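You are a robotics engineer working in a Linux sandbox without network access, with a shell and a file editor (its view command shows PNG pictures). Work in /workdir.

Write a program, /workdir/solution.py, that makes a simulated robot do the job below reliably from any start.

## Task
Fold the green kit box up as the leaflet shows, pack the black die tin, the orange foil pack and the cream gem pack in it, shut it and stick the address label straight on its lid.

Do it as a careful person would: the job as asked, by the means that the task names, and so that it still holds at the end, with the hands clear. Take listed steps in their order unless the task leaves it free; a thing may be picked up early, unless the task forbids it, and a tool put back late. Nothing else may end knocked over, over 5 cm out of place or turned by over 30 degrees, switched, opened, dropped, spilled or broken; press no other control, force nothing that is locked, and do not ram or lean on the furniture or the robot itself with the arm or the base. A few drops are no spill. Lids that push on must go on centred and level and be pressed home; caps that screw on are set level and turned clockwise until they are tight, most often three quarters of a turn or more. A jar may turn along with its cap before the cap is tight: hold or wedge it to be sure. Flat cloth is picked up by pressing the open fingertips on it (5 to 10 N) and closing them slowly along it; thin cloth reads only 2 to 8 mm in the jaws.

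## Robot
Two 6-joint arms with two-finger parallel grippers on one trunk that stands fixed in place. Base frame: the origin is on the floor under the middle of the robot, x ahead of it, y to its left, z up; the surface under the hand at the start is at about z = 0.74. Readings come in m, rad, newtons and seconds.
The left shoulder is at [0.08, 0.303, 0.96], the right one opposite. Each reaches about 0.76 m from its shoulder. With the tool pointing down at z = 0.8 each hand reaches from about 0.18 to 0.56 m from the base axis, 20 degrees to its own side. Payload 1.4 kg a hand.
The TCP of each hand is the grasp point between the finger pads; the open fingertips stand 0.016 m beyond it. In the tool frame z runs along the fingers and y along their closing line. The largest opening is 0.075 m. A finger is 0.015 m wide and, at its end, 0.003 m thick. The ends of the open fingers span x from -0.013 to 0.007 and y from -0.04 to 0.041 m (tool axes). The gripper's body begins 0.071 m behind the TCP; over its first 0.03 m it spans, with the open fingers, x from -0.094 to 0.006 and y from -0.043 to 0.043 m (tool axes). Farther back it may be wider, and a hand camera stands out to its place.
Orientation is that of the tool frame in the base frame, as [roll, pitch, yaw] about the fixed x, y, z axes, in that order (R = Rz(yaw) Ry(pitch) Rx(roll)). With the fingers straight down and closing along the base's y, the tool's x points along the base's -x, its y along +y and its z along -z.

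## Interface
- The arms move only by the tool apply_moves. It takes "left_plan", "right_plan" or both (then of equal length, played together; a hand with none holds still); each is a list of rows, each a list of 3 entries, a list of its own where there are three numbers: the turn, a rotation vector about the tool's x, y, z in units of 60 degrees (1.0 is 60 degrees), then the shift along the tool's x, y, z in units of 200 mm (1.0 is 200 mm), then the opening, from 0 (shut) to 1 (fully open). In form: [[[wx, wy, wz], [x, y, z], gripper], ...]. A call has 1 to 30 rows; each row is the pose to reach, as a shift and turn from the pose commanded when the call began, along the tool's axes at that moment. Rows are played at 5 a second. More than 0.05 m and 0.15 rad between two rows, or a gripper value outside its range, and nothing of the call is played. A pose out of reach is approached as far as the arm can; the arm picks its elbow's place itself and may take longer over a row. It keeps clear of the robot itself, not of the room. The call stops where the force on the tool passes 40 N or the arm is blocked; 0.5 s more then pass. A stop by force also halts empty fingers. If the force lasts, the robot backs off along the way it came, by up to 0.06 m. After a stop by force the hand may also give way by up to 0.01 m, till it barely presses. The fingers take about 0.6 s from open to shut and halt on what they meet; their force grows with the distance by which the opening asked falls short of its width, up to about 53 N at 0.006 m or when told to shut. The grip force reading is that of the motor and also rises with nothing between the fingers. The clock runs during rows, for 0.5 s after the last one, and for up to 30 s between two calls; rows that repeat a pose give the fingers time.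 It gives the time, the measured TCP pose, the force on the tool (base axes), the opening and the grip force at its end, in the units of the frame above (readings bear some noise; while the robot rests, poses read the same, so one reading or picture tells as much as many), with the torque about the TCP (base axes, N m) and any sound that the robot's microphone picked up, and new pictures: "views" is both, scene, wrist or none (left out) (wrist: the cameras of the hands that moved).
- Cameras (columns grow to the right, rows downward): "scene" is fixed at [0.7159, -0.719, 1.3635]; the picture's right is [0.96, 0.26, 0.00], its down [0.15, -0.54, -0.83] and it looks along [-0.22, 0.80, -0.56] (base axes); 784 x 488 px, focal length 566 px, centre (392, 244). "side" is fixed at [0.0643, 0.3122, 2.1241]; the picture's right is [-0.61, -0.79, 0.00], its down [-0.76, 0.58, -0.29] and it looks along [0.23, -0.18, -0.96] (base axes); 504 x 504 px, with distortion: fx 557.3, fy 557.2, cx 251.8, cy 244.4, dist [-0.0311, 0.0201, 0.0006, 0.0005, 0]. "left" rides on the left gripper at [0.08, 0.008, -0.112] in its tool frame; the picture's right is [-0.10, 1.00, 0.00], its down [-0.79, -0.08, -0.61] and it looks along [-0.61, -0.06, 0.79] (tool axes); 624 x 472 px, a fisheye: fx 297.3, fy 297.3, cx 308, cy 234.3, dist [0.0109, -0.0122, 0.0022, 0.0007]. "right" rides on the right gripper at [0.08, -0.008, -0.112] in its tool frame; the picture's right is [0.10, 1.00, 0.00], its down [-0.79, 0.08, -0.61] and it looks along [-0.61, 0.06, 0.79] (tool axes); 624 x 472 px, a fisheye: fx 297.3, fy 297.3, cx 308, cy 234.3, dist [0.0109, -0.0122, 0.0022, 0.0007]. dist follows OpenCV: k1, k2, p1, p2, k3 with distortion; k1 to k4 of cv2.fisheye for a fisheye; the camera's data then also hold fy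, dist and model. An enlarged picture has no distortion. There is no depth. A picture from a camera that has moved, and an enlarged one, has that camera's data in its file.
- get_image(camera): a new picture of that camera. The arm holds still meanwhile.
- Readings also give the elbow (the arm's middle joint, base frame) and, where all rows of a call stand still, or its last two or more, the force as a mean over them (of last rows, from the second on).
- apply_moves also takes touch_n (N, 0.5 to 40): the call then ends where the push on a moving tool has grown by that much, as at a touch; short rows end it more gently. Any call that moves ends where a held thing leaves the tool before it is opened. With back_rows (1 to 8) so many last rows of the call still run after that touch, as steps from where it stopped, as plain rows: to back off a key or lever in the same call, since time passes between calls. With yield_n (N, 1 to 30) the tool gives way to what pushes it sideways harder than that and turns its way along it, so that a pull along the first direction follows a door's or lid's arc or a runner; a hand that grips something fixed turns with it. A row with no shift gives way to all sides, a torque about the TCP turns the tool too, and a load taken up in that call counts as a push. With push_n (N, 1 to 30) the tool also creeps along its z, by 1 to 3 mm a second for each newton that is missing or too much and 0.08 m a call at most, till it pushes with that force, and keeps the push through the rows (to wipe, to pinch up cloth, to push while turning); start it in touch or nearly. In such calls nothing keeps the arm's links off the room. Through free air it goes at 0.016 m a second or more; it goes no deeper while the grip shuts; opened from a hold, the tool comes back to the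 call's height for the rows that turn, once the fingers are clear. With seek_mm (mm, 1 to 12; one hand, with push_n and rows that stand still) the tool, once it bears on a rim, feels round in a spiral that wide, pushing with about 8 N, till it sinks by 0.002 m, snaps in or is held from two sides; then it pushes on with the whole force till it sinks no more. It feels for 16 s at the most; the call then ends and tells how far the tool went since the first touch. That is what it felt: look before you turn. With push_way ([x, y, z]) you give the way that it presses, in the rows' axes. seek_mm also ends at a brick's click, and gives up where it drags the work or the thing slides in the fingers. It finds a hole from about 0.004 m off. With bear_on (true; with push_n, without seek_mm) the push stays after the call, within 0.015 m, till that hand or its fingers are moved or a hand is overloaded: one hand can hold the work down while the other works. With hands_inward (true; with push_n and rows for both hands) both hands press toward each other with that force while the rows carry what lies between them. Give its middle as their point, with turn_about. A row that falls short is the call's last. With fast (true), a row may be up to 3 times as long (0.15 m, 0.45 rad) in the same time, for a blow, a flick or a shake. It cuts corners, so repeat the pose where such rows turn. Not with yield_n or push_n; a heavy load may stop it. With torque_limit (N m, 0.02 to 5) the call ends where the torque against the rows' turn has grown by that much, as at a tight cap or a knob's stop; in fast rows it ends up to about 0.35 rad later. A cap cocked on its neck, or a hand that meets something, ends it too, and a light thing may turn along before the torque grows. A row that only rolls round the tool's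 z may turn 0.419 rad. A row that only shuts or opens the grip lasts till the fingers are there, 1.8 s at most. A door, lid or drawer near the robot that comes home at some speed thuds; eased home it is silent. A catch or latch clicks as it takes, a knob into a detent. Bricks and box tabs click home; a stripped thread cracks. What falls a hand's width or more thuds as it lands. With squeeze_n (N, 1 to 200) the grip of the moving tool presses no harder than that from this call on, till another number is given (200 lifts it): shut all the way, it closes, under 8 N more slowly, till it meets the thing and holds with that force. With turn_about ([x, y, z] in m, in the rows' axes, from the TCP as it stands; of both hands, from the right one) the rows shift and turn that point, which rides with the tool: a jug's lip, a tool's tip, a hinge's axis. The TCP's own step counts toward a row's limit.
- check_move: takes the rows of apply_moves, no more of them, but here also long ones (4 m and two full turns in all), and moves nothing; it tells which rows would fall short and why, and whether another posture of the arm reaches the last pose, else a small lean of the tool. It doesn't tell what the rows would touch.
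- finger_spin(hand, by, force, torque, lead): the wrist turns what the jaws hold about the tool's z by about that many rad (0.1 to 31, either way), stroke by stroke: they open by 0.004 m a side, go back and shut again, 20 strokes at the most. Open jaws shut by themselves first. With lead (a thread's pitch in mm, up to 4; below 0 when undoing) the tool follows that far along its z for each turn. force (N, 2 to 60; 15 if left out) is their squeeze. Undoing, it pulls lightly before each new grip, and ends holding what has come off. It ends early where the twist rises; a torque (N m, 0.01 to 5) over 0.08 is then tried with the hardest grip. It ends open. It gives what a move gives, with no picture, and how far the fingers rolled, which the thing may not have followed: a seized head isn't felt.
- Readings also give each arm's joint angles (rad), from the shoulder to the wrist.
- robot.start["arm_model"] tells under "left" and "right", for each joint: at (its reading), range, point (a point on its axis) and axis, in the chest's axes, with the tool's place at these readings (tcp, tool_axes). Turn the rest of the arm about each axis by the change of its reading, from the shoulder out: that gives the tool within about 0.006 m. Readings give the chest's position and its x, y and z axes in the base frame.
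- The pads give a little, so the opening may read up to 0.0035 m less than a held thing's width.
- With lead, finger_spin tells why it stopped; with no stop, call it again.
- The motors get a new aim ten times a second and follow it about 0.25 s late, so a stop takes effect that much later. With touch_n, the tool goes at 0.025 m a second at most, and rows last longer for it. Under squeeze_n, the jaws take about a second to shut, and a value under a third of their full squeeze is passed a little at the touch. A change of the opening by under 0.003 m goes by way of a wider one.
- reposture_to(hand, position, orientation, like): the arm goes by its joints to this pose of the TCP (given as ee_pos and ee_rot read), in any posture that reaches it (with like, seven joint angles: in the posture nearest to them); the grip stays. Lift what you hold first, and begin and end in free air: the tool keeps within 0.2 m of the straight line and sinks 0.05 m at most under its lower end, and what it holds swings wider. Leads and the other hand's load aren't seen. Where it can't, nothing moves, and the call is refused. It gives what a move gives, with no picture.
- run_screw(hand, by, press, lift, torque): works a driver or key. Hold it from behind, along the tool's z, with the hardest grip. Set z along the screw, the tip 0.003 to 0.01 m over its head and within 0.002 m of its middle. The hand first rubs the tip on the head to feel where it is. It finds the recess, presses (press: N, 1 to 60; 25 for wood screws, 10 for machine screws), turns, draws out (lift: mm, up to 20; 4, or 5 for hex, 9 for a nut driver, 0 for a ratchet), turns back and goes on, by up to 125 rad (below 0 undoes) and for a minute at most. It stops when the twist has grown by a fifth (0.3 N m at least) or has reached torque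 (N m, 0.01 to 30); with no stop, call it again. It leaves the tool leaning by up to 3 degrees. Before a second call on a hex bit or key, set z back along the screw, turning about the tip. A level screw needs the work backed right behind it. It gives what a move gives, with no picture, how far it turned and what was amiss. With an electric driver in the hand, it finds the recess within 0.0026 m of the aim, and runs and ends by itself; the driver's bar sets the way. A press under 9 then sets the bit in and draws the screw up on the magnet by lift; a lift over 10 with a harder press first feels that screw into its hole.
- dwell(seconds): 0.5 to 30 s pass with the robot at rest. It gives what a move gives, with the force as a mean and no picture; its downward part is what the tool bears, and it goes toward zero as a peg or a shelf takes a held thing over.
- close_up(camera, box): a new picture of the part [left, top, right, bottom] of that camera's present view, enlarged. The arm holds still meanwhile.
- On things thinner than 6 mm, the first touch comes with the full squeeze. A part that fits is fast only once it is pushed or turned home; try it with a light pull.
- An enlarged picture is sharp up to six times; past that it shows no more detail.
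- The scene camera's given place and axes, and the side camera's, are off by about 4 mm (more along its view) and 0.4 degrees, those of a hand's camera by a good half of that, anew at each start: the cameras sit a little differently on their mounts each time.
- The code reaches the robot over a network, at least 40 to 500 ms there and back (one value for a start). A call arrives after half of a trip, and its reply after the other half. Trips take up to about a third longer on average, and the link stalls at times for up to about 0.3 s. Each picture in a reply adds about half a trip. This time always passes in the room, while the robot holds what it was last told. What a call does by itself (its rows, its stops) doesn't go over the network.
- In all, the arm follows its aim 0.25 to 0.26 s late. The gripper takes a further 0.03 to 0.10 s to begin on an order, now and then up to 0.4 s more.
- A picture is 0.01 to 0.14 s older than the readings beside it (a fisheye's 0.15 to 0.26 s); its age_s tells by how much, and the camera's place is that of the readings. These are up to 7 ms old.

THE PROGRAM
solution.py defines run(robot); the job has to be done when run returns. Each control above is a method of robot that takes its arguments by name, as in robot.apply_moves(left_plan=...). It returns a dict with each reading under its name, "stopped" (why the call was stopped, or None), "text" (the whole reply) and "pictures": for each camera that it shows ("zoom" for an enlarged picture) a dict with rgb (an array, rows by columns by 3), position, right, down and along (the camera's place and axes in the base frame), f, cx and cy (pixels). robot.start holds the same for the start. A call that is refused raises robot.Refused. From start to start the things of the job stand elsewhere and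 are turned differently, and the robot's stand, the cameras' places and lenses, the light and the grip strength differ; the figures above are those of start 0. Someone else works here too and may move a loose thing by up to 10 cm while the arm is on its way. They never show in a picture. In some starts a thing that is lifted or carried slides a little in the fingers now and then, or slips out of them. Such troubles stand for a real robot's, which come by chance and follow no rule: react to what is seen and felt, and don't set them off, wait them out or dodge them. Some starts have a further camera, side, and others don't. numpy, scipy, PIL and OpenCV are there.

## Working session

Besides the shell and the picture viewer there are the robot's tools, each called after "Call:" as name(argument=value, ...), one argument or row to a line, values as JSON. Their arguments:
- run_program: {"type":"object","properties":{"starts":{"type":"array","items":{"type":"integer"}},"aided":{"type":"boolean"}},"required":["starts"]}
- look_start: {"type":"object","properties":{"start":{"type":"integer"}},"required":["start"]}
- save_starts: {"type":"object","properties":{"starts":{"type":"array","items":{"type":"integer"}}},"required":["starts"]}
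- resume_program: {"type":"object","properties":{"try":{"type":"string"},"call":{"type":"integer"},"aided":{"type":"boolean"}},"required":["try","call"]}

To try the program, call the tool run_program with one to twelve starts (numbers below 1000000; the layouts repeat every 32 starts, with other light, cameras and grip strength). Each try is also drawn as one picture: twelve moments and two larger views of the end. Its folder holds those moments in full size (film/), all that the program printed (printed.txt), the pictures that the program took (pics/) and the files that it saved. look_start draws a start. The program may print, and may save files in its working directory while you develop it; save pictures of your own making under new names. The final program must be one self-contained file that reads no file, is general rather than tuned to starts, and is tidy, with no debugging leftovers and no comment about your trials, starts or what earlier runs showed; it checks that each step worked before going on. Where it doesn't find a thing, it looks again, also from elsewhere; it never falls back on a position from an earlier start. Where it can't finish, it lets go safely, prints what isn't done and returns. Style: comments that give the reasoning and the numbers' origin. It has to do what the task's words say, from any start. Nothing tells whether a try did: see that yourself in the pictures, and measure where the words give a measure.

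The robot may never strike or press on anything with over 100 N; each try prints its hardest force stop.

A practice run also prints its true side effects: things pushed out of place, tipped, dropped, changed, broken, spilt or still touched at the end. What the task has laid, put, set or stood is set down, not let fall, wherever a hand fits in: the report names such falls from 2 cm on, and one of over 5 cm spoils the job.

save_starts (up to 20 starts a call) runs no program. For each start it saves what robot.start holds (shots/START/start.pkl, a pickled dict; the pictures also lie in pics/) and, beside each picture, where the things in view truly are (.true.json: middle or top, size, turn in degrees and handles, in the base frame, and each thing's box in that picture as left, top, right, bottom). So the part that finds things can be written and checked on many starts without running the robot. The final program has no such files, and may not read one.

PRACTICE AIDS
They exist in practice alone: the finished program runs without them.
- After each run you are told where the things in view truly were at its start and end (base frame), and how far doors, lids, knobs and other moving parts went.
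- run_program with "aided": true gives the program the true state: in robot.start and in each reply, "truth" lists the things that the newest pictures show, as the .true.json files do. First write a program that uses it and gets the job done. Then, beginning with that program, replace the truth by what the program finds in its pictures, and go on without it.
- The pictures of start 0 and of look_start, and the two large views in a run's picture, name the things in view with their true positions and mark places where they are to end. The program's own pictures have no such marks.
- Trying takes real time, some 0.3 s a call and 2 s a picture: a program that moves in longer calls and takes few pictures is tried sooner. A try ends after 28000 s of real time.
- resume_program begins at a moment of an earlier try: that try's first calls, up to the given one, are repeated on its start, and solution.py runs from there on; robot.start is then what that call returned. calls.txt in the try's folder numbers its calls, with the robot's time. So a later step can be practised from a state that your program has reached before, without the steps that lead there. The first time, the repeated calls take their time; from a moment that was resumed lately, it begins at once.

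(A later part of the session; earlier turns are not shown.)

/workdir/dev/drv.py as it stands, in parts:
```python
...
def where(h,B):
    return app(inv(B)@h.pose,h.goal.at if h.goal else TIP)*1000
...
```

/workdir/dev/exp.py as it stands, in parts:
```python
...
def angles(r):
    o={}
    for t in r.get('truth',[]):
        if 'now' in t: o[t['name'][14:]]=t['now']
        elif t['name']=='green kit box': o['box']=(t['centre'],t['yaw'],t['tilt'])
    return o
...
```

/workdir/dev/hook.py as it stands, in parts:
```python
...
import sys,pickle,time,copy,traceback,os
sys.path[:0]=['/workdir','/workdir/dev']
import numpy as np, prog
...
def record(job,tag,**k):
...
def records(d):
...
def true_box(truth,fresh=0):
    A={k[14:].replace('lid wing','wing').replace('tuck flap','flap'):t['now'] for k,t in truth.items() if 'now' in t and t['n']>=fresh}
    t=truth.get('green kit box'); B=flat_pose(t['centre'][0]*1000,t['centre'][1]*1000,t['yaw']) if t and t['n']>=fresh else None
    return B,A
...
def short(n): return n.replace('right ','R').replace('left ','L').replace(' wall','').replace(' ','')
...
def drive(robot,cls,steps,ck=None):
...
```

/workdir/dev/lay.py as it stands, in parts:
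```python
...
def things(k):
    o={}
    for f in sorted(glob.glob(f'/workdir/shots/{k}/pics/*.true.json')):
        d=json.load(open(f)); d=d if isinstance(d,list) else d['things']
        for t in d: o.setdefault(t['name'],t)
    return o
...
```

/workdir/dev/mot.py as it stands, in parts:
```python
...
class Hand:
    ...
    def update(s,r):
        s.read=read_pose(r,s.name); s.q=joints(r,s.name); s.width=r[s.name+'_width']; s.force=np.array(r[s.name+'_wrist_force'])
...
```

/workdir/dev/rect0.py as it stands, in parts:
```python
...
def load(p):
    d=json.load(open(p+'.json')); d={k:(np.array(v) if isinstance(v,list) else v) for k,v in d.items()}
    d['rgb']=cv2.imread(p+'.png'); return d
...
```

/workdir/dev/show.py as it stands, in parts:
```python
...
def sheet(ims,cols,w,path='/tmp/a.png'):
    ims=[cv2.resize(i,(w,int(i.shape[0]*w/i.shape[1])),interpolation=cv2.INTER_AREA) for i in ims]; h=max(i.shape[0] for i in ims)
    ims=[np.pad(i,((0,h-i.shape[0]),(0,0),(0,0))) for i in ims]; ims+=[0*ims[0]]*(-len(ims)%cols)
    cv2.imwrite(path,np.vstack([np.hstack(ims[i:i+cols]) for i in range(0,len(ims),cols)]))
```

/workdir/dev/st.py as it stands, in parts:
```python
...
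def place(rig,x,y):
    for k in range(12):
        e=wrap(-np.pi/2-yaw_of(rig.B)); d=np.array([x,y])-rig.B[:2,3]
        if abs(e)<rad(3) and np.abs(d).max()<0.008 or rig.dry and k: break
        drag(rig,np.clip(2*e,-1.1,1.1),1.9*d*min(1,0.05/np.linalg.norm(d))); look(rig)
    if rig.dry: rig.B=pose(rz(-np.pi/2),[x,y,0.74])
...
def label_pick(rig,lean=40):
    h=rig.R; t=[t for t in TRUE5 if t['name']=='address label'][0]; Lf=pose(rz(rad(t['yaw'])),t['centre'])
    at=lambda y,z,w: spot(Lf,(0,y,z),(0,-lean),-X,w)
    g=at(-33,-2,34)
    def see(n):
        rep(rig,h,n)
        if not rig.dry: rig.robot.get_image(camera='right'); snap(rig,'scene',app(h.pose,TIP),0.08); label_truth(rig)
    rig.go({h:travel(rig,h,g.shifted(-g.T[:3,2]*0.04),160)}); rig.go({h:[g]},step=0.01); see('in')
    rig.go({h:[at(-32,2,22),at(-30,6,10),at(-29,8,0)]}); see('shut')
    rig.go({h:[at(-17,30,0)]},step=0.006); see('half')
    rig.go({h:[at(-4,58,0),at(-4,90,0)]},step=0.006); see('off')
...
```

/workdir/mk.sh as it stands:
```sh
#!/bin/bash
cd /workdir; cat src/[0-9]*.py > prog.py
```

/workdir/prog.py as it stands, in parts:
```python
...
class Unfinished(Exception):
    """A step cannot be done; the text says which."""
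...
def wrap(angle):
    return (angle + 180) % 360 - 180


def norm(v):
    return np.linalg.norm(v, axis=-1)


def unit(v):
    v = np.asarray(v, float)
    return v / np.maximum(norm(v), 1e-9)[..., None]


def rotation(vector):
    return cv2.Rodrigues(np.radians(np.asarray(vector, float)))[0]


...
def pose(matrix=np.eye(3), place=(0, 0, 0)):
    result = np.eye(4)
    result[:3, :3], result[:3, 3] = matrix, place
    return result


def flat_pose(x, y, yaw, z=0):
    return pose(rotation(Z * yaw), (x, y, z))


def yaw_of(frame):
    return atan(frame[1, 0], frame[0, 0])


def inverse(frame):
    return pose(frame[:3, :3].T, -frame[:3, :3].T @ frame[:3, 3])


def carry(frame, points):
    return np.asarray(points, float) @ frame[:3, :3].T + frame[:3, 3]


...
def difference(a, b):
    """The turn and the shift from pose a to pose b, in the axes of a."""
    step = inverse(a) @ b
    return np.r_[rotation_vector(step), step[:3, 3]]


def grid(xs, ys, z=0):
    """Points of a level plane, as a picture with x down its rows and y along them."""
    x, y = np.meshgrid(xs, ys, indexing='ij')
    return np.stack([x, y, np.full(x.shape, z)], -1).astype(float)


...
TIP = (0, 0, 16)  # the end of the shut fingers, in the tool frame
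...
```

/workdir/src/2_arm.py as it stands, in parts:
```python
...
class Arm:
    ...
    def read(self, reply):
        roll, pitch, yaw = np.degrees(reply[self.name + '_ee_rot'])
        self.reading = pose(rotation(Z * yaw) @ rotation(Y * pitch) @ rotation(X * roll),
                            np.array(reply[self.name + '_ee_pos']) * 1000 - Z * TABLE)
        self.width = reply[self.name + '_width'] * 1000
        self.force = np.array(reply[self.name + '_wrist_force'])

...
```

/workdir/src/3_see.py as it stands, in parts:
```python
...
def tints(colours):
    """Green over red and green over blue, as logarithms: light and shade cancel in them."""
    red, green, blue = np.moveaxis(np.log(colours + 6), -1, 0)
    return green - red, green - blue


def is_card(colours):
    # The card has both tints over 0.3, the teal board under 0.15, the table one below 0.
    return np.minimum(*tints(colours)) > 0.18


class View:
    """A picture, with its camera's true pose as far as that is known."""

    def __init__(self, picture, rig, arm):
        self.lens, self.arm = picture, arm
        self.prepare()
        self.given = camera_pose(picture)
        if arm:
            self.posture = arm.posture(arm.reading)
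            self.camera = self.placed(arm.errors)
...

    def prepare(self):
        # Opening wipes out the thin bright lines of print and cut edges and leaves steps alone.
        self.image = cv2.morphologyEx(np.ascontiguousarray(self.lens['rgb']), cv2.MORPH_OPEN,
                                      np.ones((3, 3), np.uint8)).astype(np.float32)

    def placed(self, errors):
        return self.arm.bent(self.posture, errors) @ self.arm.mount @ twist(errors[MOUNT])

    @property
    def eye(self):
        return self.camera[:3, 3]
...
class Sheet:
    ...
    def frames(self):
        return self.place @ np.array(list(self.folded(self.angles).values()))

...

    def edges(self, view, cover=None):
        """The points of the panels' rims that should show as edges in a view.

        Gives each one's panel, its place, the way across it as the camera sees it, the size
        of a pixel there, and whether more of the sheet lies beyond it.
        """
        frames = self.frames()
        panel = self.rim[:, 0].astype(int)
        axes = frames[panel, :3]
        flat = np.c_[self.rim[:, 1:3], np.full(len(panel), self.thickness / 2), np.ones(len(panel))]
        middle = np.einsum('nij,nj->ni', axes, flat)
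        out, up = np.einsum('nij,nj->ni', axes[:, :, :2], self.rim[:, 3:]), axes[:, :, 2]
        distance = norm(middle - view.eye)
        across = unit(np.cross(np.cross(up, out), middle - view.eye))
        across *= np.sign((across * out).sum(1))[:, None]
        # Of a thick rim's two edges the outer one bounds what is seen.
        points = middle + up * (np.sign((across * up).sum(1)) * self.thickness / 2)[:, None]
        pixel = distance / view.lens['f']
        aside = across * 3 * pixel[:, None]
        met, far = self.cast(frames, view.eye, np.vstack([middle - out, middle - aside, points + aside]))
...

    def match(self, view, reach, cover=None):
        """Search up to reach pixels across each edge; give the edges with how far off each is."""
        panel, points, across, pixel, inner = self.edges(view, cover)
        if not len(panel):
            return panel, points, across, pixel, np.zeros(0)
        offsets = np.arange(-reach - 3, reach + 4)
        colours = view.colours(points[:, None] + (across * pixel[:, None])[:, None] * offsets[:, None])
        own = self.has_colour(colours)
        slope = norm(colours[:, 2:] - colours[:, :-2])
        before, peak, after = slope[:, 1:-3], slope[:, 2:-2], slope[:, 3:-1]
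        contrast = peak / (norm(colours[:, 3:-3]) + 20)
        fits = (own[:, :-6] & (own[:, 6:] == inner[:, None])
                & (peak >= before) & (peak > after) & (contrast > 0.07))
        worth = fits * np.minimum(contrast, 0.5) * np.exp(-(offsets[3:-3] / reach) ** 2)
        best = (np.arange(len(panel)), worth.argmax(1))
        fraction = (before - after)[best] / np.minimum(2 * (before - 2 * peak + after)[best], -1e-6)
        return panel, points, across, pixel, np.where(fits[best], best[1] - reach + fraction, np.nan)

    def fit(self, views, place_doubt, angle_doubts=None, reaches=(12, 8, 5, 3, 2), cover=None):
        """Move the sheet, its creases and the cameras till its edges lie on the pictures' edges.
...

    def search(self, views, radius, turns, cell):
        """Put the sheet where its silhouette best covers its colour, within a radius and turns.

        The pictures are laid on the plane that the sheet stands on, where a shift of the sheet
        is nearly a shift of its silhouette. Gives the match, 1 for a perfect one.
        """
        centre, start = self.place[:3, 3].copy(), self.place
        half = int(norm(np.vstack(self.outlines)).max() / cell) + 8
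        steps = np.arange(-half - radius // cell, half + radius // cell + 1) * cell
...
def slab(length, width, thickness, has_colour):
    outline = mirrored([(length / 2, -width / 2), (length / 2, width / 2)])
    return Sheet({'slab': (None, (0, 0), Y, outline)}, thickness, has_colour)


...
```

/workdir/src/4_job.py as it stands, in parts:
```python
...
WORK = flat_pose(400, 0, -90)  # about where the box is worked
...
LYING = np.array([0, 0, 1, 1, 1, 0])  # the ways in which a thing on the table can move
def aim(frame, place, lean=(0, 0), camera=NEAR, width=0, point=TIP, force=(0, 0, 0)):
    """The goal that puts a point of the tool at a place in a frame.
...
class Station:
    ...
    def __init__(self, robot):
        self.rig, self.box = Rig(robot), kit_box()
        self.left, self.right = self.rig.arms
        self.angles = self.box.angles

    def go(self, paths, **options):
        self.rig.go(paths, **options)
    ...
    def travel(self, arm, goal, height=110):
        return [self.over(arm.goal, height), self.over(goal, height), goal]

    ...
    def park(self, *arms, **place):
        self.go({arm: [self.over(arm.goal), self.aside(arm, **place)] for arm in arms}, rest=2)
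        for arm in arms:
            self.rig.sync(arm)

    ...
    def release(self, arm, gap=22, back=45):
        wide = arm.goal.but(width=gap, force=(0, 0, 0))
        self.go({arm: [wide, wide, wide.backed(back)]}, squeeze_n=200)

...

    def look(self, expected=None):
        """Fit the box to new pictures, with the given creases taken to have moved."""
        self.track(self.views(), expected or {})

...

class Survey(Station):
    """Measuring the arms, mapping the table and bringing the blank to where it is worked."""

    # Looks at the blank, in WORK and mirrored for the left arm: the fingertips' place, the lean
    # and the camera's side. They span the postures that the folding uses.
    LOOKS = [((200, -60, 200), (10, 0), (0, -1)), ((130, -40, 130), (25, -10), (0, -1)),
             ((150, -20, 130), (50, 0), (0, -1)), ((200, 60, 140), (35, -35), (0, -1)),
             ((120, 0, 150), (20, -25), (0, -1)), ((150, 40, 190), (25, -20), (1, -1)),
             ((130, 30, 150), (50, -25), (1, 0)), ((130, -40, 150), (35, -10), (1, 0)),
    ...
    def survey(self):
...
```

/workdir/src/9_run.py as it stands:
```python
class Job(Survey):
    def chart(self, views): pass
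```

```bash
cd /workdir; python - <<'E'
p='src/3_see.py'; s=open(p).read()
s=s.replace('''class View:
''','''def is_wood(colours):
    over_red, over_blue = tints(colours)
    return (over_red > -0.3) & (over_red < -0.05) & (over_blue > 0.16) & (over_blue < 0.45)


def is_label(colours):
    over_red, over_blue = tints(colours)
    return (abs(over_red) < 0.13) & (abs(over_blue) < 0.14) & (colours[..., 2] > 135)


def is_tin(colours):
    return (colours[..., 1] < 85) & (tints(colours)[0] < 0) & ~is_foil(colours)


def is_foil(colours):
    return (tints(colours)[0] < -0.33) & (colours[..., 0] > 90)


def is_gem(colours):
    over_red, over_blue = tints(colours)
    return (over_red < -0.06) & (over_red > -0.33) & (over_blue < 0.2) & (colours[..., 1] > 85)


class View:
''')
s=s.replace('''    def prepare(self):
        # Opening wipes out the thin bright lines of print and cut edges and leaves steps alone.
        self.image = cv2.morphologyEx(np.ascontiguousarray(self.lens['rgb']), cv2.MORPH_OPEN,
                                      np.ones((3, 3), np.uint8)).astype(np.float32)
''','''    def prepare(self):
        """Balance the colours on the table's wood, which fills much of any picture."""
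        image = np.ascontiguousarray(self.lens['rgb'], np.float32)
        sample = image[::4, ::4].reshape(-1, 3)
        wood = sample[is_wood(sample) & (sample[:, 1] > 50)]
        if len(wood) > len(sample) / 20:
            image = image * np.float32((200, 170, 130) / np.median(wood, 0))
        # Opening wipes out the thin bright lines of print and cut edges and leaves steps alone.
        self.image = cv2.morphologyEx(image, cv2.MORPH_OPEN, np.ones((3, 3), np.uint8))
''')
s=s.replace('''    def search(self''','''    def scan(self, views, name, angles):
        """Set a crease to that of the angles at which most of its panel's edges are found."""
        index, scores = self.names.index(name), []
        for self.angles[name] in angles:
            scores.append(0)
            for view in views:
                panel, *_, miss = self.match(view, 4, only=index)
                found = np.isfinite(miss)
                scores[-1] += (1.2 - abs(miss[found]) / 5).sum() - 0.5 * (~found).sum()
        self.angles[name] = angles[int(np.argmax(scores))]

    def search(self''')
s=s.replace('''    def edges(self, view, cover=None):''','''    def edges(self, view, cover=None, only=None):''')
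s=s.replace('''        panel = self.rim[:, 0].astype(int)
        axes = frames[panel, :3]
        flat = np.c_[self.rim[:, 1:3],''','''        rim = self.rim if only is None else self.rim[self.rim[:, 0] == only]
        panel = rim[:, 0].astype(int)
        axes = frames[panel, :3]
        flat = np.c_[rim[:, 1:3],''').replace("axes[:, :, :2], self.rim[:, 3:])","axes[:, :, :2], rim[:, 3:])")
s=s.replace("def match(self, view, reach, cover=None):","def match(self, view, reach, cover=None, only=None):").replace("= self.edges(view, cover)","= self.edges(view, cover, only)")
open(p,'w').write(s)

p='src/4_job.py'; s=open(p).read()
a=s.index("    def look(self, expected=None):"); b=s.index("class Survey")
s=s[:a]+'''    def look(self, moved=None):
        """Fit the box to new pictures; moved gives creases that have turned, and about how far."""
        self.track(self.views(), moved or {})

    def track(self, views, moved):
        self.angles.update(moved)
        doubts = {name: 10 if name in moved else 3 for name, angle in self.angles.items()
                  if name in moved or abs(angle) > 5}
        self.box.fit(views, LYING * (0, 0, 3, 8, 8, 0), doubts, (12, 8, 5))
        for name in moved:
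            self.box.scan(views, name, np.r_[self.angles[name], -10:130:5])
        return self.box.fit(views, LYING * (0, 0, 3, 8, 8, 0), doubts, (5, 3, 2))

    def until(self, done, step, what, tries=3):
        """Repeat a step till the pictures show that it took."""
        for _ in range(tries):
            if done():
                return
            try:
                step()
            except Blocked:
                self.back_off()
                self.look(dict(self.angles))
        if not done():
            raise Unfinished(what)

    def back_off(self):
        """Let go of any card and draw both hands back the way they point."""
        for arm in self.rig.arms:
            if carry(arm.tool, TIP)[2] < 110:
                self.release(arm, max(arm.width, 22), 40)
        self.park(*self.rig.arms)


'''+s[b:]
s+='''    def chart(self, views):
        """Map how far each spot of the table is from anything on it, and find the loose things."""
        ground = grid(np.arange(0, 860, CELL), np.arange(-680, 680, CELL))
        seen = bare = light = wood = 0
        for view in views:
            colours, sees = view.colours(ground), view.sees(ground)
            plain = sees & is_wood(colours)
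            seen, bare = seen + sees, bare + (plain | sees & is_card(colours))
            wood, light = wood + plain, light + plain * colours[..., 1]
        # A tall thing hides other spots from each side, so a spot is free if a third see it so.
        taken = cv2.medianBlur((bare < 0.35 * seen).astype(np.uint8), 5)
        taken[:230 // CELL] = 0  # beyond the table's near edge there is only the robot's trunk
        taken[:TRUNK // CELL] = 1
        inside, outside = (cv2.distanceTransform(part, cv2.DIST_L2, 3) for part in (taken, 1 - taken))
        self.room = (outside - inside) * CELL
        # The floor is wooden too, but darker: the table's near edge is a step in brightness.
        middle = abs(ground[0, :, 1]) < 250
        profile = light[:, middle].sum(1) / np.maximum(wood[:, middle].sum(1), 1)
        steps = [x for x in range(260 // CELL, 420 // CELL) if profile[x - 3] < 0.85 * profile[x + 3]]
        self.near_edge = np.mean(steps) * CELL if steps else 0
        self.label.place = flat_pose(450, -380, -90, FEEDER[2])
        self.label.search([view for view in views if view.arm is self.right], 200, range(-88, 90, 4), 4)

    def clearance(self, points):
        cells = np.clip((points[..., :2] + (0, 680)) / CELL + 0.5, 0, np.array(self.room.shape) - 1)
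        return self.room[cells[..., 0].astype(int), cells[..., 1].astype(int)]

    def crowding(self, places, yaw):
        """By how much the blank, at each of these places, lacks 10 mm of room all round."""
        rim = carry(flat_pose(0, 0, yaw), np.c_[self.box.rim[::2, 1:3], 0 * self.box.rim[::2, 0]])
        return np.maximum(0, 10 - self.clearance(places[:, None] + rim).min(1))

    def workplace(self):
        """Where the blank is best folded: in reach, with room for the hands at both its ends."""
        places = grid(np.arange(365, 421, 5), np.arange(-120, 121, 5)).reshape(-1, 3)
        # A finger stands 15 mm beyond the left end, beside the low board. At the right end the
        # whole hand has to pass the feeder.
        left = places[:, None] + carry(flat_pose(0, 0, -90), [(-245, y, 0) for y in (-20, 0, 20)])
        right = places[:, None] + carry(flat_pose(0, 0, -90), [(245, y, 0) for y in (-20, 20, 60)])
        feeder = self.label.place @ pose(place=Y * 38)
        gaps = norm(np.maximum(0, abs(carry(inverse(feeder), right)[..., :2]) - FEEDER[:2] / 2))
        cost = (self.crowding(places, -90) + 2 * np.maximum(0, 22 - self.clearance(left).min(1))
                + 2 * np.maximum(0, 55 - gaps.min(1)) + 0.2 * np.maximum(0, 105 - gaps.min(1))
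                + 2 * np.maximum(0, self.near_edge + 78 - places[:, 0])
                + 1.5 * np.maximum(0, 375 - places[:, 0])
                + ((places[:, 0] - 388) / 15) ** 2 + ((places[:, 1] + 10) / 40) ** 2)
        return places[cost.argmin()]

    def place_blank(self):
        """Turn the blank's lid away from the robot, at each stage where there is most room."""
        self.target = self.workplace()
        places = grid(np.arange(330, 531, 10), np.arange(-160, 161, 10)).reshape(-1, 3)
        for _ in range(24):
            here, yaw = self.box.place[:3, 3], yaw_of(self.box.place)
            turn, goal = wrap(-90 - yaw), self.target
            if abs(turn) < 3 and abs(goal - here)[:2].max() < 6:
                return
            if abs(turn) > 25:
                cost = sum(self.crowding(places, yaw + np.sign(turn) * ahead) for ahead in (10, 20, 30))
                goal = places[(cost + 0.1 * norm(places - here) + 0.1 * norm(places - goal)).argmin()]
            shift = (goal - here) * min(1, 50 / max(norm(goal - here), 1))
            # The tips slip on the card about as much as the card does on the table.
            self.drag(np.clip(2 * turn, -60, 60), 1.9 * shift)
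            self.find_blank(yaw + np.clip(turn, -30, 30), here + shift)
        raise Unfinished('the blank could not be turned to face the robot')

    def drag(self, turn, shift):
        """Press two fingertips on the flat blank and slide them."""
        middle = pose(WORK[:3, :3], carry(self.box.place, Y * 10))
        shift = WORK[:3, :3].T @ shift

        def spot(arm, part):
            return rotation(Z * turn * (part - 0.5)) @ X * arm.side * 115 + shift * part

        def at(arm, part, z, down=0, pull=0):
            way = unit(spot(arm, part + 0.01) - spot(arm, part))
            return aim(middle, spot(arm, part) + Z * z, (arm.side * 20, -10), force=way * pull - Z * down)

        arms = self.rig.arms
        self.go({arm: self.travel(arm, at(arm, 0, 14), 60) for arm in arms})
        self.go({arm: [at(arm, 0, 3), at(arm, 0, 2, 8)] for arm in arms}, step=6)
        self.go({arm: [at(arm, part, 2, 8, 5) for part in np.linspace(0, 1, 7)]
                 + [at(arm, 1, 3, 3), at(arm, 1, 25)] for arm in arms}, step=15)
        self.go({arm: [aim(middle, (arm.side * 150, -20, 150), (arm.side * 10, 0))] for arm in arms}, rest=1)

    def find_blank(self, yaw, place):
        views = [self.rig.view(arm.name) for arm in self.rig.arms]
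        self.box.place = flat_pose(*place[:2], yaw)
        self.box.search(views, 160, range(-44, 45, 4), 5)
        self.track(views, {})

'''
s=s.replace("LYING = ","CELL = 4  # of the map of the table\nTRUNK = 110  # the front of the robot's trunk\nFEEDER = np.array([120, 118, 75])\nLYING = ")
s=s.replace("        self.angles = self.box.angles\n","        self.angles = self.box.angles\n        self.label = slab(60, 90, 0.2, is_label)\n")
open(p,'w').write(s)
open('src/9_run.py','w').write("class Job(Survey):\n    pass\n")
E
./mk.sh
cat > dev/devjob.py <<'E'
from hook import *
def f(v): return '('+','.join('%.0f'%x if abs(x)>=10 else '%.1f'%x for x in v)+')'
class Dev(Job):
    verbose=True
    def calibrate(s,views,scenes):
        record(s,'survey',views=views,scenes=scenes); t=time.time(); ok=super().calibrate(views,scenes); B,_=true_box(s.rig.robot.truth)
        print('cal',ok,round(time.time()-t,1),'s',f(difference(B,s.box.place)[2:5]) if B is not None else ''); return ok
    def adjust(s,sights,blank):
        m=super().adjust(sights,blank); print(' adjust',len(sights),round(m,2)); return m
    def workplace(s):
        t=super().workplace(); print('target',t,'edge',s.near_edge,'label',f(s.label.place[:2,3]),round(yaw_of(s.label.place))); return t
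    def drag(s,turn,shift):
        print('drag',round(turn),f(shift[:2])); s.verbose=False
        try: super().drag(turn,shift)
        finally: s.verbose=True
    def track(s,views,moved):
        record(s,'track',views=views,moved=moved); old=dict(s.angles); B0=s.box.place; r=super().track(views,moved)
        B,A=true_box(s.rig.robot.truth,s.rig.robot.n-len(views)+1)
        print(' look',s.rig.robot.n,'%.2f %d'%r[:2],f([*s.box.place[:2,3],yaw_of(s.box.place)]),'err',f(difference(B,s.box.place)[2:5]) if B is not None else '',
              ' '.join('%s %.0f/%s'%(short(k),v,'%.0f'%A[k] if k in A else '?') for k,v in s.angles.items() if k in moved or abs(v-old[k])>2.5 or abs(v-A.get(k,v))>3))
        return r
    def go(s,paths,**k):
        fr=sys._getframe(1)
        try: super().go(paths,**k)
        except Unfinished as e: print('  STOP',fr.f_code.co_name,fr.f_lineno,repr(e)[:150]); raise
        finally:
            if s.verbose and fr.f_code.co_name not in('park','survey'):
                B=s.box.place; o=''
                for a,p in paths.items():
                    g=p[-1]; q=carry(inverse(B)@g.tool,g.point)
                    o+=' %s %s e%s r%.0f F%s w%.1f'%(a.name[0].upper(),f(q),f(carry(inverse(B)@a.tool,g.point)-q),norm(difference(g.tool,a.tool)[:3]),f(np.round(B[:3,:3].T@a.force)),a.width)
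                print('  .',s.rig.robot.n,fr.f_code.co_name+o.replace('.0,',',').replace('.0)',')'))
E
cat > /tmp/c.py <<'E'
import sys; sys.path[:0]=['/workdir','/workdir/dev']
from devjob import *
from show import *
ims=[]
for d in sys.argv[1:]:
    job,n,truth=pickle.load(open(d+'/survey.pkl','rb')); job.label=slab(60,90,0.2,is_label)
    r=next(records(d)); V=r['views']
    for v in V: v.arm={a.name:a for a in job.rig.arms}[v.arm.name]; v.camera=v.placed(v.arm.errors)
    t=time.time(); job.chart(V); print(d[5:],round(time.time()-t,1),end=' '); T=job.workplace()
    if 'address label' in truth: print('   true',truth['address label']['centre'][:2],truth['address label']['yaw'])
    G=grid(np.arange(0,860,4),np.arange(-680,680,4)); C=np.array([np.where(v.sees(G)[...,None],v.colours(G),np.nan) for v in V])
    import warnings; warnings.simplefilter('ignore')
    im=np.nan_to_num(np.nanmedian(C,0)).clip(0,255)[...,::-1].astype(np.uint8).copy(); im[(job.room<0)&(job.room>-7)]=(0,0,255)
    def draw(P,c):
        for p in P: cv2.circle(im,(int((p[1]+680)/4),int(p[0]/4)),0,c)
    draw(carry(flat_pose(*T[:2],-90),np.c_[job.box.rim[:,1:3],0*job.box.rim[:,0]]),(255,0,255))
    draw(carry(job.label.place,np.c_[job.label.rim[:,1:3],0*job.label.rim[:,0]]),(0,255,255))
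    im=im[::-1,::-1].copy(); cv2.putText(im,d.split('start')[1],(3,14),0,.5,(255,255,255)); ims.append(im)
sheet(ims,min(4,len(ims)),450)
E
cp /tmp/c.py dev/v_chart.py; python dev/v_chart.py runs/057_start5
```

```text
057_start5 0.8 target [385.  20.   0.] edge 0 label (458,-392) -86
   true [0.447, -0.397] -86.0
```

View /tmp/a.png

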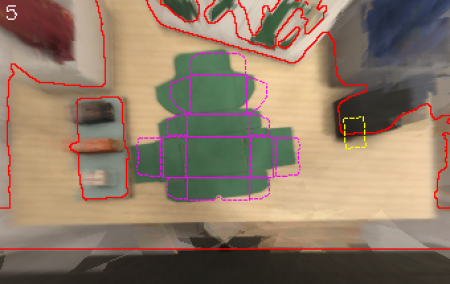

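```bash
cd /workdir; cat > solution.py <<'E'
import sys; sys.path[:0]=['/workdir','/workdir/dev']
from devjob import *
def run(robot): drive(robot,Dev,['survey','place_blank'])
E
```

```text
(no output)
```

Call:
run_program(
  starts=[0,4,13,15],
  aided=true,
)

```text
start 0: the program ran to its end; ended at 97 s after 74 calls; force stops 0; side effects: none; picture: runs/058_start0/film.png
truly, at the start (base frame, m): green kit box middle [0.503, 0.025, 0.741], turned 60.0 degrees; black die tin middle [0.539, 0.431, 0.757], turned -96.0 degrees; green kit box inside top [0.5, 0.027, 0.743], turned 60.0 degrees; orange foil pack middle [0.446, 0.447, 0.758], turned -100.0 degrees; cream gem pack middle [0.357, 0.462, 0.757], turned -103.0 degrees; address label middle [0.499, -0.299, 0.815], turned -83.0 degrees; green kit box right lid wing middle [0.393, 0.217, 0.741], turned to 0.0 degrees (shut 90.0, open 0.0); kit goods board middle [0.446, 0.447, 0.744], turned -100.0 degrees; green kit box tuck flap middle [0.259, 0.164, 0.741], turned to -0.0 degrees (shut 90.0, open 0.0); green kit box right back ear middle [0.482, 0.178, 0.741], turned to 0.0 degrees (shut 90.0, open 0.0); green kit box lid middle [0.338, 0.119, 0.741], turned to 0.0 degrees (shut 90.0, open 0.0); label feeder middle [0.537, -0.294, 0.777], turned -83.0 degrees; green kit box left inner wall middle [0.4, -0.156, 0.741], turned to 0.0 degrees (shut 90.0, open 0.0); green kit box back wall middle [0.419, 0.072, 0.741], turned to -0.0 degrees (shut 90.0, open 0.0); green kit box left wall top middle [0.418, -0.124, 0.741], turned to 0.0 degrees (shut 90.0, open 0.0); green kit box right inner wall middle [0.606, 0.205, 0.741], turned to 0.0 degrees (shut 90.0, open 0.0)
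truly, at the end (base frame, m): green kit box middle [0.385, 0.111, 0.742], turned -87.0 degrees; black die tin middle [0.539, 0.431, 0.757], turned -96.0 degrees; green kit box inside top [0.389, 0.111, 0.743], turned -87.0 degrees; orange foil pack middle [0.446, 0.447, 0.758], turned -100.0 degrees; cream gem pack middle [0.357, 0.462, 0.757], turned -103.0 degrees; address label middle [0.499, -0.299, 0.815], turned -83.0 degrees; green kit box left outer wall middle [0.379, 0.243, 0.742], turned to 0.0 degrees (shut 90.0, open 0.0); green kit box right wall top middle [0.393, -0.06, 0.742], turned to 0.5 degrees (shut 90.0, open 0.0); green kit box right inner wall middle [0.394, -0.097, 0.742], turned to -0.0 degrees (shut 90.0, open 0.0); green kit box left wall top middle [0.377, 0.281, 0.742], turned to 0.4 degrees (shut 90.0, open 0.0); green kit box right outer wall middle [0.391, -0.022, 0.741], turned to -0.0 degrees (shut 90.0, open 0.0); green kit box left inner wall middle [0.376, 0.319, 0.742], turned to -0.0 degrees (shut 90.0, open 0.0); green kit box left back ear middle [0.474, 0.237, 0.742], turned to 0.4 degrees (shut 90.0, open 0.0); green kit box left front ear middle [0.285, 0.229, 0.742], turned to 0.4 degrees (shut 90.0, open 0.0); green kit box right front ear middle [0.296, -0.016, 0.742], turned to 0.8 degrees (shut 90.0, open 0.0); green kit box right back ear middle [0.485, -0.008, 0.742], turned to 0.4 degrees (shut 90.0, open 0.0)
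truly, parts that move: green kit box right lid wing turns from 90 (shut) to 0 (open) degrees: 0 at the start, 0 to 0.4 on the way, 0.4 at the end; green kit box tuck flap turns from 90 (shut) to 0 (open) degrees: -0 at the start, -0 to -0 on the way, 0 at the end; green kit box right back ear turns from 90 (shut) to 0 (open) degrees: 0 at the start, 0 to 0.4 on the way, 0.4 at the end; green kit box lid turns from 90 (shut) to 0 (open) degrees: 0 at the start, 0 to 0.1 on the way, 0 at the end; green kit box left inner wall turns from 90 (shut) to 0 (open) degrees: 0 at the start, 0 to 0.1 on the way, -0 at the end; green kit box back wall turns from 90 (shut) to 0 (open) degrees: -0 at the start, -0.1 to -0 on the way, 0 at the end; green kit box left wall top turns from 90 (shut) to 0 (open) degrees: 0 at the start, 0 to 0.5 on the way, 0.4 at the end; green kit box right inner wall turns from 90 (shut) to 0 (open) degrees: 0 at the start, 0 to 0.1 on the way, -0 at the end

start 4: the program ran to its end; ended at 99 s after 74 calls; force stops 0; side effects: none; picture: runs/058_start4/film.png
truly, at the start (base frame, m): green kit box middle [0.495, -0.141, 0.741], turned 95.0 degrees; black die tin middle [0.392, 0.43, 0.757], turned 28.0 degrees; green kit box inside top [0.491, -0.141, 0.743], turned 95.0 degrees; orange foil pack middle [0.432, 0.344, 0.758], turned 25.0 degrees; cream gem pack middle [0.469, 0.262, 0.757], turned 21.0 degrees; address label middle [0.384, -0.495, 0.815], turned -75.0 degrees; green kit box lid middle [0.305, -0.156, 0.741], turned to 0.0 degrees (shut 90.0, open 0.0); green kit box tuck flap middle [0.215, -0.164, 0.741], turned to -0.0 degrees (shut 90.0, open 0.0); kit goods board middle [0.432, 0.344, 0.744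], turned 25.0 degrees; green kit box back wall middle [0.399, -0.149, 0.741], turned to -0.0 degrees (shut 90.0, open 0.0); green kit box right lid wing middle [0.296, -0.044, 0.741], turned to 0.0 degrees (shut 90.0, open 0.0); green kit box left lid wing middle [0.314, -0.269, 0.741], turned to 0.0 degrees (shut 90.0, open 0.0); green kit box right inner wall middle [0.478, 0.066, 0.741], turned to 0.0 degrees (shut 90.0, open 0.0); green kit box right back ear middle [0.391, -0.027, 0.741], turned to 0.0 degrees (shut 90.0, open 0.0); green kit box left back ear middle [0.41, -0.271, 0.741], turned to 0.0 degrees (shut 90.0, open 0.0); green kit box right wall top middle [0.481, 0.029, 0.741], turned to 0.0 degrees (shut 90.0, open 0.0)
truly, at the end (base frame, m): green kit box middle [0.39, -0.059, 0.742], turned -91.0 degrees; black die tin middle [0.387, 0.44, 0.757], turned 23.0 degrees; green kit box inside top [0.394, -0.059, 0.743], turned -91.0 degrees; orange foil pack middle [0.42, 0.351, 0.758], turned 20.0 degrees; cream gem pack middle [0.451, 0.266, 0.757], turned 16.0 degrees; address label middle [0.384, -0.495, 0.815], turned -75.0 degrees; green kit box right wall top middle [0.388, -0.23, 0.742], turned to 0.4 degrees (shut 90.0, open 0.0); green kit box right outer wall middle [0.388, -0.192, 0.741], turned to -0.0 degrees (shut 90.0, open 0.0); green kit box left outer wall middle [0.391, 0.074, 0.741], turned to -0.0 degrees (shut 90.0, open 0.0); green kit box left wall top middle [0.391, 0.112, 0.742], turned to 0.3 degrees (shut 90.0, open 0.0); green kit box right inner wall middle [0.387, -0.267, 0.742], turned to 0.1 degrees (shut 90.0, open 0.0); green kit box left inner wall middle [0.392, 0.149, 0.742], turned to 0.0 degrees (shut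 90.0, open 0.0); green kit box left front ear middle [0.296, 0.065, 0.742], turned to 0.5 degrees (shut 90.0, open 0.0); green kit box right front ear middle [0.294, -0.18, 0.742], turned to 0.4 degrees (shut 90.0, open 0.0); green kit box right back ear middle [0.483, -0.182, 0.742], turned to 0.1 degrees (shut 90.0, open 0.0); green kit box left back ear middle [0.486, 0.063, 0.742], turned to 0.5 degrees (shut 90.0, open 0.0)
truly, parts that move: green kit box lid turns from 90 (shut) to 0 (open) degrees: 0 at the start, 0 to 0 on the way, 0 at the end; green kit box tuck flap turns from 90 (shut) to 0 (open) degrees: -0 at the start, -0 to -0 on the way, 0 at the end; green kit box back wall turns from 90 (shut) to 0 (open) degrees: -0 at the start, -0 to -0 on the way, -0 at the end; green kit box right lid wing turns from 90 (shut) to 0 (open) degrees: 0 at the start, 0 to 0.6 on the way, 0.6 at the end; green kit box left lid wing turns from 90 (shut) to 0 (open) degrees: 0 at the start, 0 to 0.3 on the way, 0.3 at the end; green kit box right inner wall turns from 90 (shut) to 0 (open) degrees: 0 at the start, 0 to 0.1 on the way, 0.1 at the end; green kit box right back ear turns from 90 (shut) to 0 (open) degrees: 0 at the start, 0 to 0.3 on the way, 0.1 at the end; green kit box left back ear turns from 90 (shut) to 0 (open) degrees: 0 at the start, 0 to 0.5 on the way, 0.5 at the end

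start 13: the program ran to its end; ended at 43 s after 39 calls; force stops 0; side effects: none; picture: runs/058_start13/film.png
truly, at the start (base frame, m): green kit box middle [0.301, 0.021, 0.741], turned -123.0 degrees; black die tin middle [0.251, 0.459, 0.757], turned 81.0 degrees; green kit box inside top [0.305, 0.019, 0.743], turned -123.0 degrees; orange foil pack middle [0.343, 0.438, 0.758], turned 77.0 degrees; cream gem pack middle [0.431, 0.418, 0.757], turned 74.0 degrees; address label middle [0.356, -0.331, 0.815], turned -76.0 degrees; label feeder middle [0.393, -0.322, 0.777], turned -76.0 degrees; kit goods board middle [0.343, 0.438, 0.744], turned 77.0 degrees; green kit box right lid wing middle [0.4, -0.177, 0.741], turned to 0.0 degrees (shut 90.0, open 0.0); green kit box left front ear middle [0.289, 0.176, 0.741], turned to -0.0 degrees (shut 90.0, open 0.0); green kit box right back ear middle [0.314, -0.133, 0.741], turned to 0.0 degrees (shut 90.0, open 0.0); green kit box left inner wall middle [0.415, 0.196, 0.741], turned to 0.0 degrees (shut 90.0, open 0.0); green kit box right inner wall middle [0.188, -0.153, 0.741], turned to 0.0 degrees (shut 90.0, open 0.0); green kit box left wall top middle [0.394, 0.164, 0.741], turned to 0.0 degrees (shut 90.0, open 0.0); green kit box left outer wall middle [0.374, 0.133, 0.741], turned to 0.0 degrees (shut 90.0, open 0.0); green kit box right wall top middle [0.208, -0.122, 0.741], turned to 0.0 degrees (shut 90.0, open 0.0)
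truly, at the end (base frame, m): green kit box middle [0.301, 0.021, 0.741], turned -123.0 degrees; black die tin middle [0.251, 0.459, 0.757], turned 81.0 degrees; green kit box inside top [0.305, 0.019, 0.743], turned -123.0 degrees; orange foil pack middle [0.343, 0.438, 0.758], turned 77.0 degrees; cream gem pack middle [0.431, 0.418, 0.757], turned 74.0 degrees; address label middle [0.356, -0.331, 0.815], turned -76.0 degrees; green kit box left outer wall middle [0.374, 0.133, 0.741], turned to 0.0 degrees (shut 90.0, open 0.0); green kit box right outer wall middle [0.229, -0.09, 0.741], turned to 0.0 degrees (shut 90.0, open 0.0); green kit box left wall top middle [0.394, 0.164, 0.741], turned to 0.0 degrees (shut 90.0, open 0.0); green kit box right wall top middle [0.208, -0.122, 0.741], turned to 0.0 degrees (shut 90.0, open 0.0); green kit box right back ear middle [0.314, -0.133, 0.741], turned to 0.0 degrees (shut 90.0, open 0.0); green kit box right inner wall middle [0.188, -0.153, 0.741], turned to 0.0 degrees (shut 90.0, open 0.0); green kit box left inner wall middle [0.415, 0.196, 0.741], turned to 0.0 degrees (shut 90.0, open 0.0); green kit box left front ear middle [0.289, 0.176, 0.741], turned to -0.0 degrees (shut 90.0, open 0.0); green kit box left back ear middle [0.447, 0.072, 0.741], turned to 0.0 degrees (shut 90.0, open 0.0); green kit box right front ear middle [0.155, -0.03, 0.741], turned to -0.0 degrees (shut 90.0, open 0.0)
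truly, parts that move: green kit box right lid wing turns from 90 (shut) to 0 (open) degrees: 0 at the start, 0 to 0 on the way, 0 at the end; green kit box left front ear turns from 90 (shut) to 0 (open) degrees: -0 at the start, -0 to -0 on the way, -0 at the end; green kit box right back ear turns from 90 (shut) to 0 (open) degrees: 0 at the start, 0 to 0 on the way, 0 at the end; green kit box left inner wall turns from 90 (shut) to 0 (open) degrees: 0 at the start, 0 to 0 on the way, 0 at the end; green kit box right inner wall turns from 90 (shut) to 0 (open) degrees: 0 at the start, 0 to 0 on the way, 0 at the end; green kit box left wall top turns from 90 (shut) to 0 (open) degrees: 0 at the start, 0 to 0 on the way, 0 at the end; green kit box left outer wall turns from 90 (shut) to 0 (open) degrees: 0 at the start, 0 to 0 on the way, 0 at the end; green kit box right wall top turns from 90 (shut) to 0 (open) degrees: 0 at the start, 0 to 0 on the way, 0 at the end

start 15: the program ran to its end; ended at 86 s after 62 calls; force stops 0; side effects: none; picture: runs/058_start15/film.png
truly, at the start (base frame, m): green kit box middle [0.469, -0.025, 0.741], turned -128.0 degrees; black die tin middle [0.413, 0.359, 0.757], turned 106.0 degrees; green kit box inside top [0.472, -0.027, 0.743], turned -128.0 degrees; orange foil pack middle [0.505, 0.379, 0.758], turned 103.0 degrees; cream gem pack middle [0.593, 0.399, 0.757], turned 99.0 degrees; address label middle [0.494, -0.371, 0.815], turned -112.0 degrees; label feeder middle [0.529, -0.386, 0.777], turned -112.0 degrees; green kit box right inner wall middle [0.341, -0.189, 0.741], turned to 0.0 degrees (shut 90.0, open 0.0); green kit box right wall top middle [0.364, -0.16, 0.741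], turned to 0.0 degrees (shut 90.0, open 0.0); green kit box right back ear middle [0.468, -0.18, 0.741], turned to 0.0 degrees (shut 90.0, open 0.0); kit goods board middle [0.505, 0.379, 0.744], turned 103.0 degrees; green kit box right outer wall middle [0.387, -0.13, 0.741], turned to 0.0 degrees (shut 90.0, open 0.0); green kit box right lid wing middle [0.55, -0.231, 0.741], turned to 0.0 degrees (shut 90.0, open 0.0); green kit box right front ear middle [0.319, -0.064, 0.741], turned to -0.0 degrees (shut 90.0, open 0.0)
truly, at the end (base frame, m): green kit box middle [0.412, 0.009, 0.742], turned -91.0 degrees; black die tin middle [0.413, 0.359, 0.757], turned 106.0 degrees; green kit box inside top [0.416, 0.009, 0.743], turned -91.0 degrees; orange foil pack middle [0.505, 0.379, 0.758], turned 103.0 degrees; cream gem pack middle [0.593, 0.399, 0.757], turned 99.0 degrees; address label middle [0.494, -0.371, 0.815], turned -112.0 degrees; green kit box left outer wall middle [0.413, 0.142, 0.741], turned to -0.0 degrees (shut 90.0, open 0.0); green kit box left wall top middle [0.413, 0.18, 0.742], turned to 1.0 degrees (shut 90.0, open 0.0); green kit box right wall top middle [0.41, -0.162, 0.742], turned to 0.5 degrees (shut 90.0, open 0.0); green kit box right outer wall middle [0.41, -0.124, 0.741], turned to -0.0 degrees (shut 90.0, open 0.0); green kit box left inner wall middle [0.414, 0.217, 0.742], turned to -0.0 degrees (shut 90.0, open 0.0); green kit box right inner wall middle [0.41, -0.199, 0.742], turned to -0.0 degrees (shut 90.0, open 0.0); green kit box left back ear middle [0.508, 0.131, 0.742], turned to 0.1 degrees (shut 90.0, open 0.0); green kit box left front ear middle [0.318, 0.132, 0.742], turned to 0.1 degrees (shut 90.0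, open 0.0); green kit box right front ear middle [0.316, -0.113, 0.742], turned to 0.1 degrees (shut 90.0, open 0.0); green kit box right back ear middle [0.505, -0.114, 0.742], turned to 0.1 degrees (shut 90.0, open 0.0)
truly, parts that move: green kit box right inner wall turns from 90 (shut) to 0 (open) degrees: 0 at the start, 0 to 0 on the way, -0 at the end; green kit box right wall top turns from 90 (shut) to 0 (open) degrees: 0 at the start, 0 to 0.5 on the way, 0.5 at the end; green kit box right back ear turns from 90 (shut) to 0 (open) degrees: 0 at the start, 0 to 0.1 on the way, 0.1 at the end; green kit box right outer wall turns from 90 (shut) to 0 (open) degrees: 0 at the start, 0 to 0 on the way, -0 at the end; green kit box right lid wing turns from 90 (shut) to 0 (open) degrees: 0 at the start, 0 to 0 on the way, 0 at the end; green kit box right front ear turns from 90 (shut) to 0 (open) degrees: -0 at the start, -0 to 0.1 on the way, 0.1 at the end; green kit box left front ear turns from 90 (shut) to 0 (open) degrees: -0 at the start, -0 to 0.1 on the way, 0.1 at the end; green kit box front wall turns from 90 (shut) to 0 (open) degrees: 0 at the start, 0 to 0.1 on the way, 0.1 at the end
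```

```bash
cd /workdir; for k in 0 4 13 15; do echo "--$k"; cat runs/058_start$k/log.txt | cut -c1-200; done; python dev/v_chart.py runs/058_start{0,4,15}
```

```text
--0
 adjust 20 0.79
 adjust 22 0.75
cal True 5.4 s (-1.6,-19,-4.9)
== survey call 38 t 32
target [385.  90.   0.] edge 0 label (486,-316) -86
drag -60 (4.4,-30)
 look 44 0.98 384 (495,-24,20) err (-2.1,-11,-15) 
drag -60 (-48,45)
 look 50 0.99 402 (467,-0.5,-9.5) err (-1.5,-2.3,-18) 
drag -60 (-33,39)
 look 56 0.99 460 (451,24,-42) err (-1.6,7.8,-16) 
drag -60 (-40,-26)
 look 62 0.95 435 (419,2.5,-82) err (-2.2,15,-7.3) 
drag -16 (-35,88)
 look 68 0.96 471 (392,76,-94) err (-1.7,16,-2.0) 
drag 7 (-14,27)
 look 74 0.96 454 (383,95,-89) err (-2.4,16,-2.6) 
== place_blank call 74 t 96
--4
 adjust 22 0.68
 adjust 22 0.68
cal True 5.6 s (-1.1,-2.2,4.3)
== survey call 38 t 32
target [385. -60.   0.] edge 0 label (378,-496) -74
drag 60 (-59,45)
 look 44 0.98 327 (437,-95,139) err (-0.2,1.5,3.8) 
drag 60 (-71,47)
 look 50 0.99 389 (392,-41,174) err (-0.7,2.2,1.8) 
drag 60 (-3.1,-18)
 look 56 0.99 419 (385,-49,-161) err (-0.9,3.2,0.4) 
drag 60 (9.3,-1.1)
 look 62 0.98 440 (381,-55,-127) err (-0.9,2.8,-2.0) 
drag 60 (-1.4,-9.2)
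 look 68 0.96 465 (387,-64,-103) err (-0.1,2.0,-2.2) 
drag 26 (-4.6,8.5)
 look 74 0.96 468 (387,-60,-91) err (-0.2,1.1,-3.1) 
== place_blank call 74 t 98
--13
 adjust 22 0.66
 adjust 22 0.68
cal True 5.6 s (0.5,6.5,-8.1)
== survey call 38 t 34
target [420.  90.   0.] edge 410.0 label (350,-332) -74
drag 60 (75,38)
  ! 39 ["right hand out of reach, approached as far as the arm can: row 9 (row 9: the arm would meet the robot's body; short by 0.009 m and 0.0 rad)"]
  STOP drag 1046 Blocked('out of reach')
FAILED Blocked('out of reach') ['place_blank:1029', 'drag:14', 'drag:1046', 'go:24', 'go:796', 'go:386']
== failed call 39 t 43
--15
 adjust 22 0.67
 adjust 22 0.66
cal True 4.7 s (1.6,-2.1,-8.0)
== survey call 38 t 39
target [405.  15.   0.] edge 326.0 label (498,-364) -110
drag 60 (-27,16)
 look 44 0.95 441 (441,-11,-82) err (1.3,-6.6,-4.1) 
drag -17 (-69,49)
 look 50 0.96 411 (388,28,-92) err (1.4,-3.7,-5.9) 
drag 3 (32,-25)
 look 56 0.95 461 (415,8.3,-88) err (1.6,-6.3,-5.1) 
drag -3 (-19,13)
 look 62 0.96 451 (406,13,-89) err (1.8,-4.3,-5.7) 
== place_blank call 62 t 85
058_start0 0.9 target [385.  90.   0.] edge 0 label (486,-316) -86
   true [0.499, -0.299] -83.0
058_start4 0.8 target [385. -60.   0.] edge 0 label (378,-496) -74
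   true [0.384, -0.495] -75.0
058_start15 0.8 target [405.  15.   0.] edge 326.0 label (498,-364) -110
   true [0.494, -0.371] -112.0
```

View /tmp/a.png

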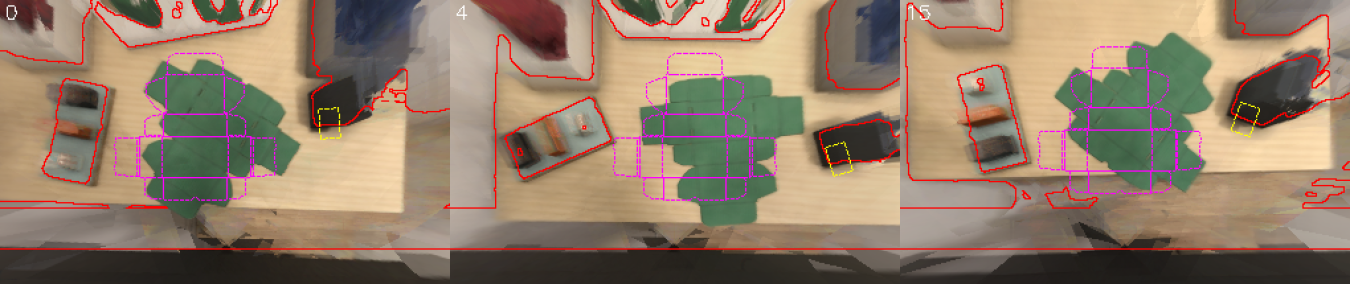

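```bash
cd /workdir; python - <<'E'
p='src/4_job.py'; s=open(p).read()
a=s.index("        # The floor is wooden too"); b=s.index("        self.label.place = flat_pose(450")
s=s[:a]+'''        # The floor is wooden too, but darker: the table's near edge is a step in brightness
        # that runs across at least 200 mm of the middle.
        light = np.where(wood > 3, light / np.maximum(wood, 1), np.nan)[:, abs(ground[0, :, 1]) < 400]
        darker, valid = light[:-8] < 0.85 * light[8:], np.isfinite(light[:-8] + light[8:])
        rows = np.flatnonzero((darker.sum(1) > 0.6 * valid.sum(1)) & (darker.sum(1) > 200 / CELL))
        rows = rows[rows < 420 / CELL]
        self.near_edge = rows.max() * CELL + 8 if len(rows) else 0
'''+s[b:]
a=s.index("            if abs(turn) > 25:"); b=s.index("            shift = (goal - here)")
s=s[:a]+'''            if abs(turn) > 25:
                cost = sum(self.crowding(places, yaw + ahead)
                           for ahead in np.linspace(0, np.clip(turn, -45, 45), 5))
                goal = places[(cost + 0.1 * norm(places - here) + 0.1 * norm(places - goal)).argmin()]
                if norm(goal - here) > 35 and attempt < 14:  # first make room for the turn
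                    turn = 0
'''+s[b:]
s=s.replace("        for _ in range(24):\n            here","        for attempt in range(24):\n            here")
s=s.replace('''            return aim(middle, spot(arm, part) + Z * z, (arm.side * 20, -10), force=way * pull - Z * down)
''','''            return aim(middle, spot(arm, part) + Z * z, (arm.side * 20, lean), force=way * pull - Z * down)
''').replace('''        shift = WORK[:3, :3].T @ shift
''','''        shift = WORK[:3, :3].T @ shift
        lean = np.interp(middle[0, 3], (330, 430), (10, -12))  # keeps the cameras off the trunk
''').replace("aim(middle, (arm.side * 150, -20, 150), (arm.side * 10, 0))] for","aim(WORK, (arm.side * 150, -20, 150), (arm.side * 10, 0))] for")
open(p,'w').write(s)
E
./mk.sh; python dev/v_chart.py runs/058_start{0,4,13,15} runs/057_start5 | grep -v true
```

```text
058_start0 0.7 target [385.  90.   0.] edge 228 label (486,-316) -86
058_start4 0.7 target [385. -60.   0.] edge 188 label (378,-496) -74
058_start13 0.7 target [375. 100.   0.] edge 164 label (350,-332) -74
058_start15 0.7 target [410.  15.   0.] edge 332 label (498,-364) -110
057_start5 0.7 target [385.  20.   0.] edge 192 label (458,-392) -86
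```

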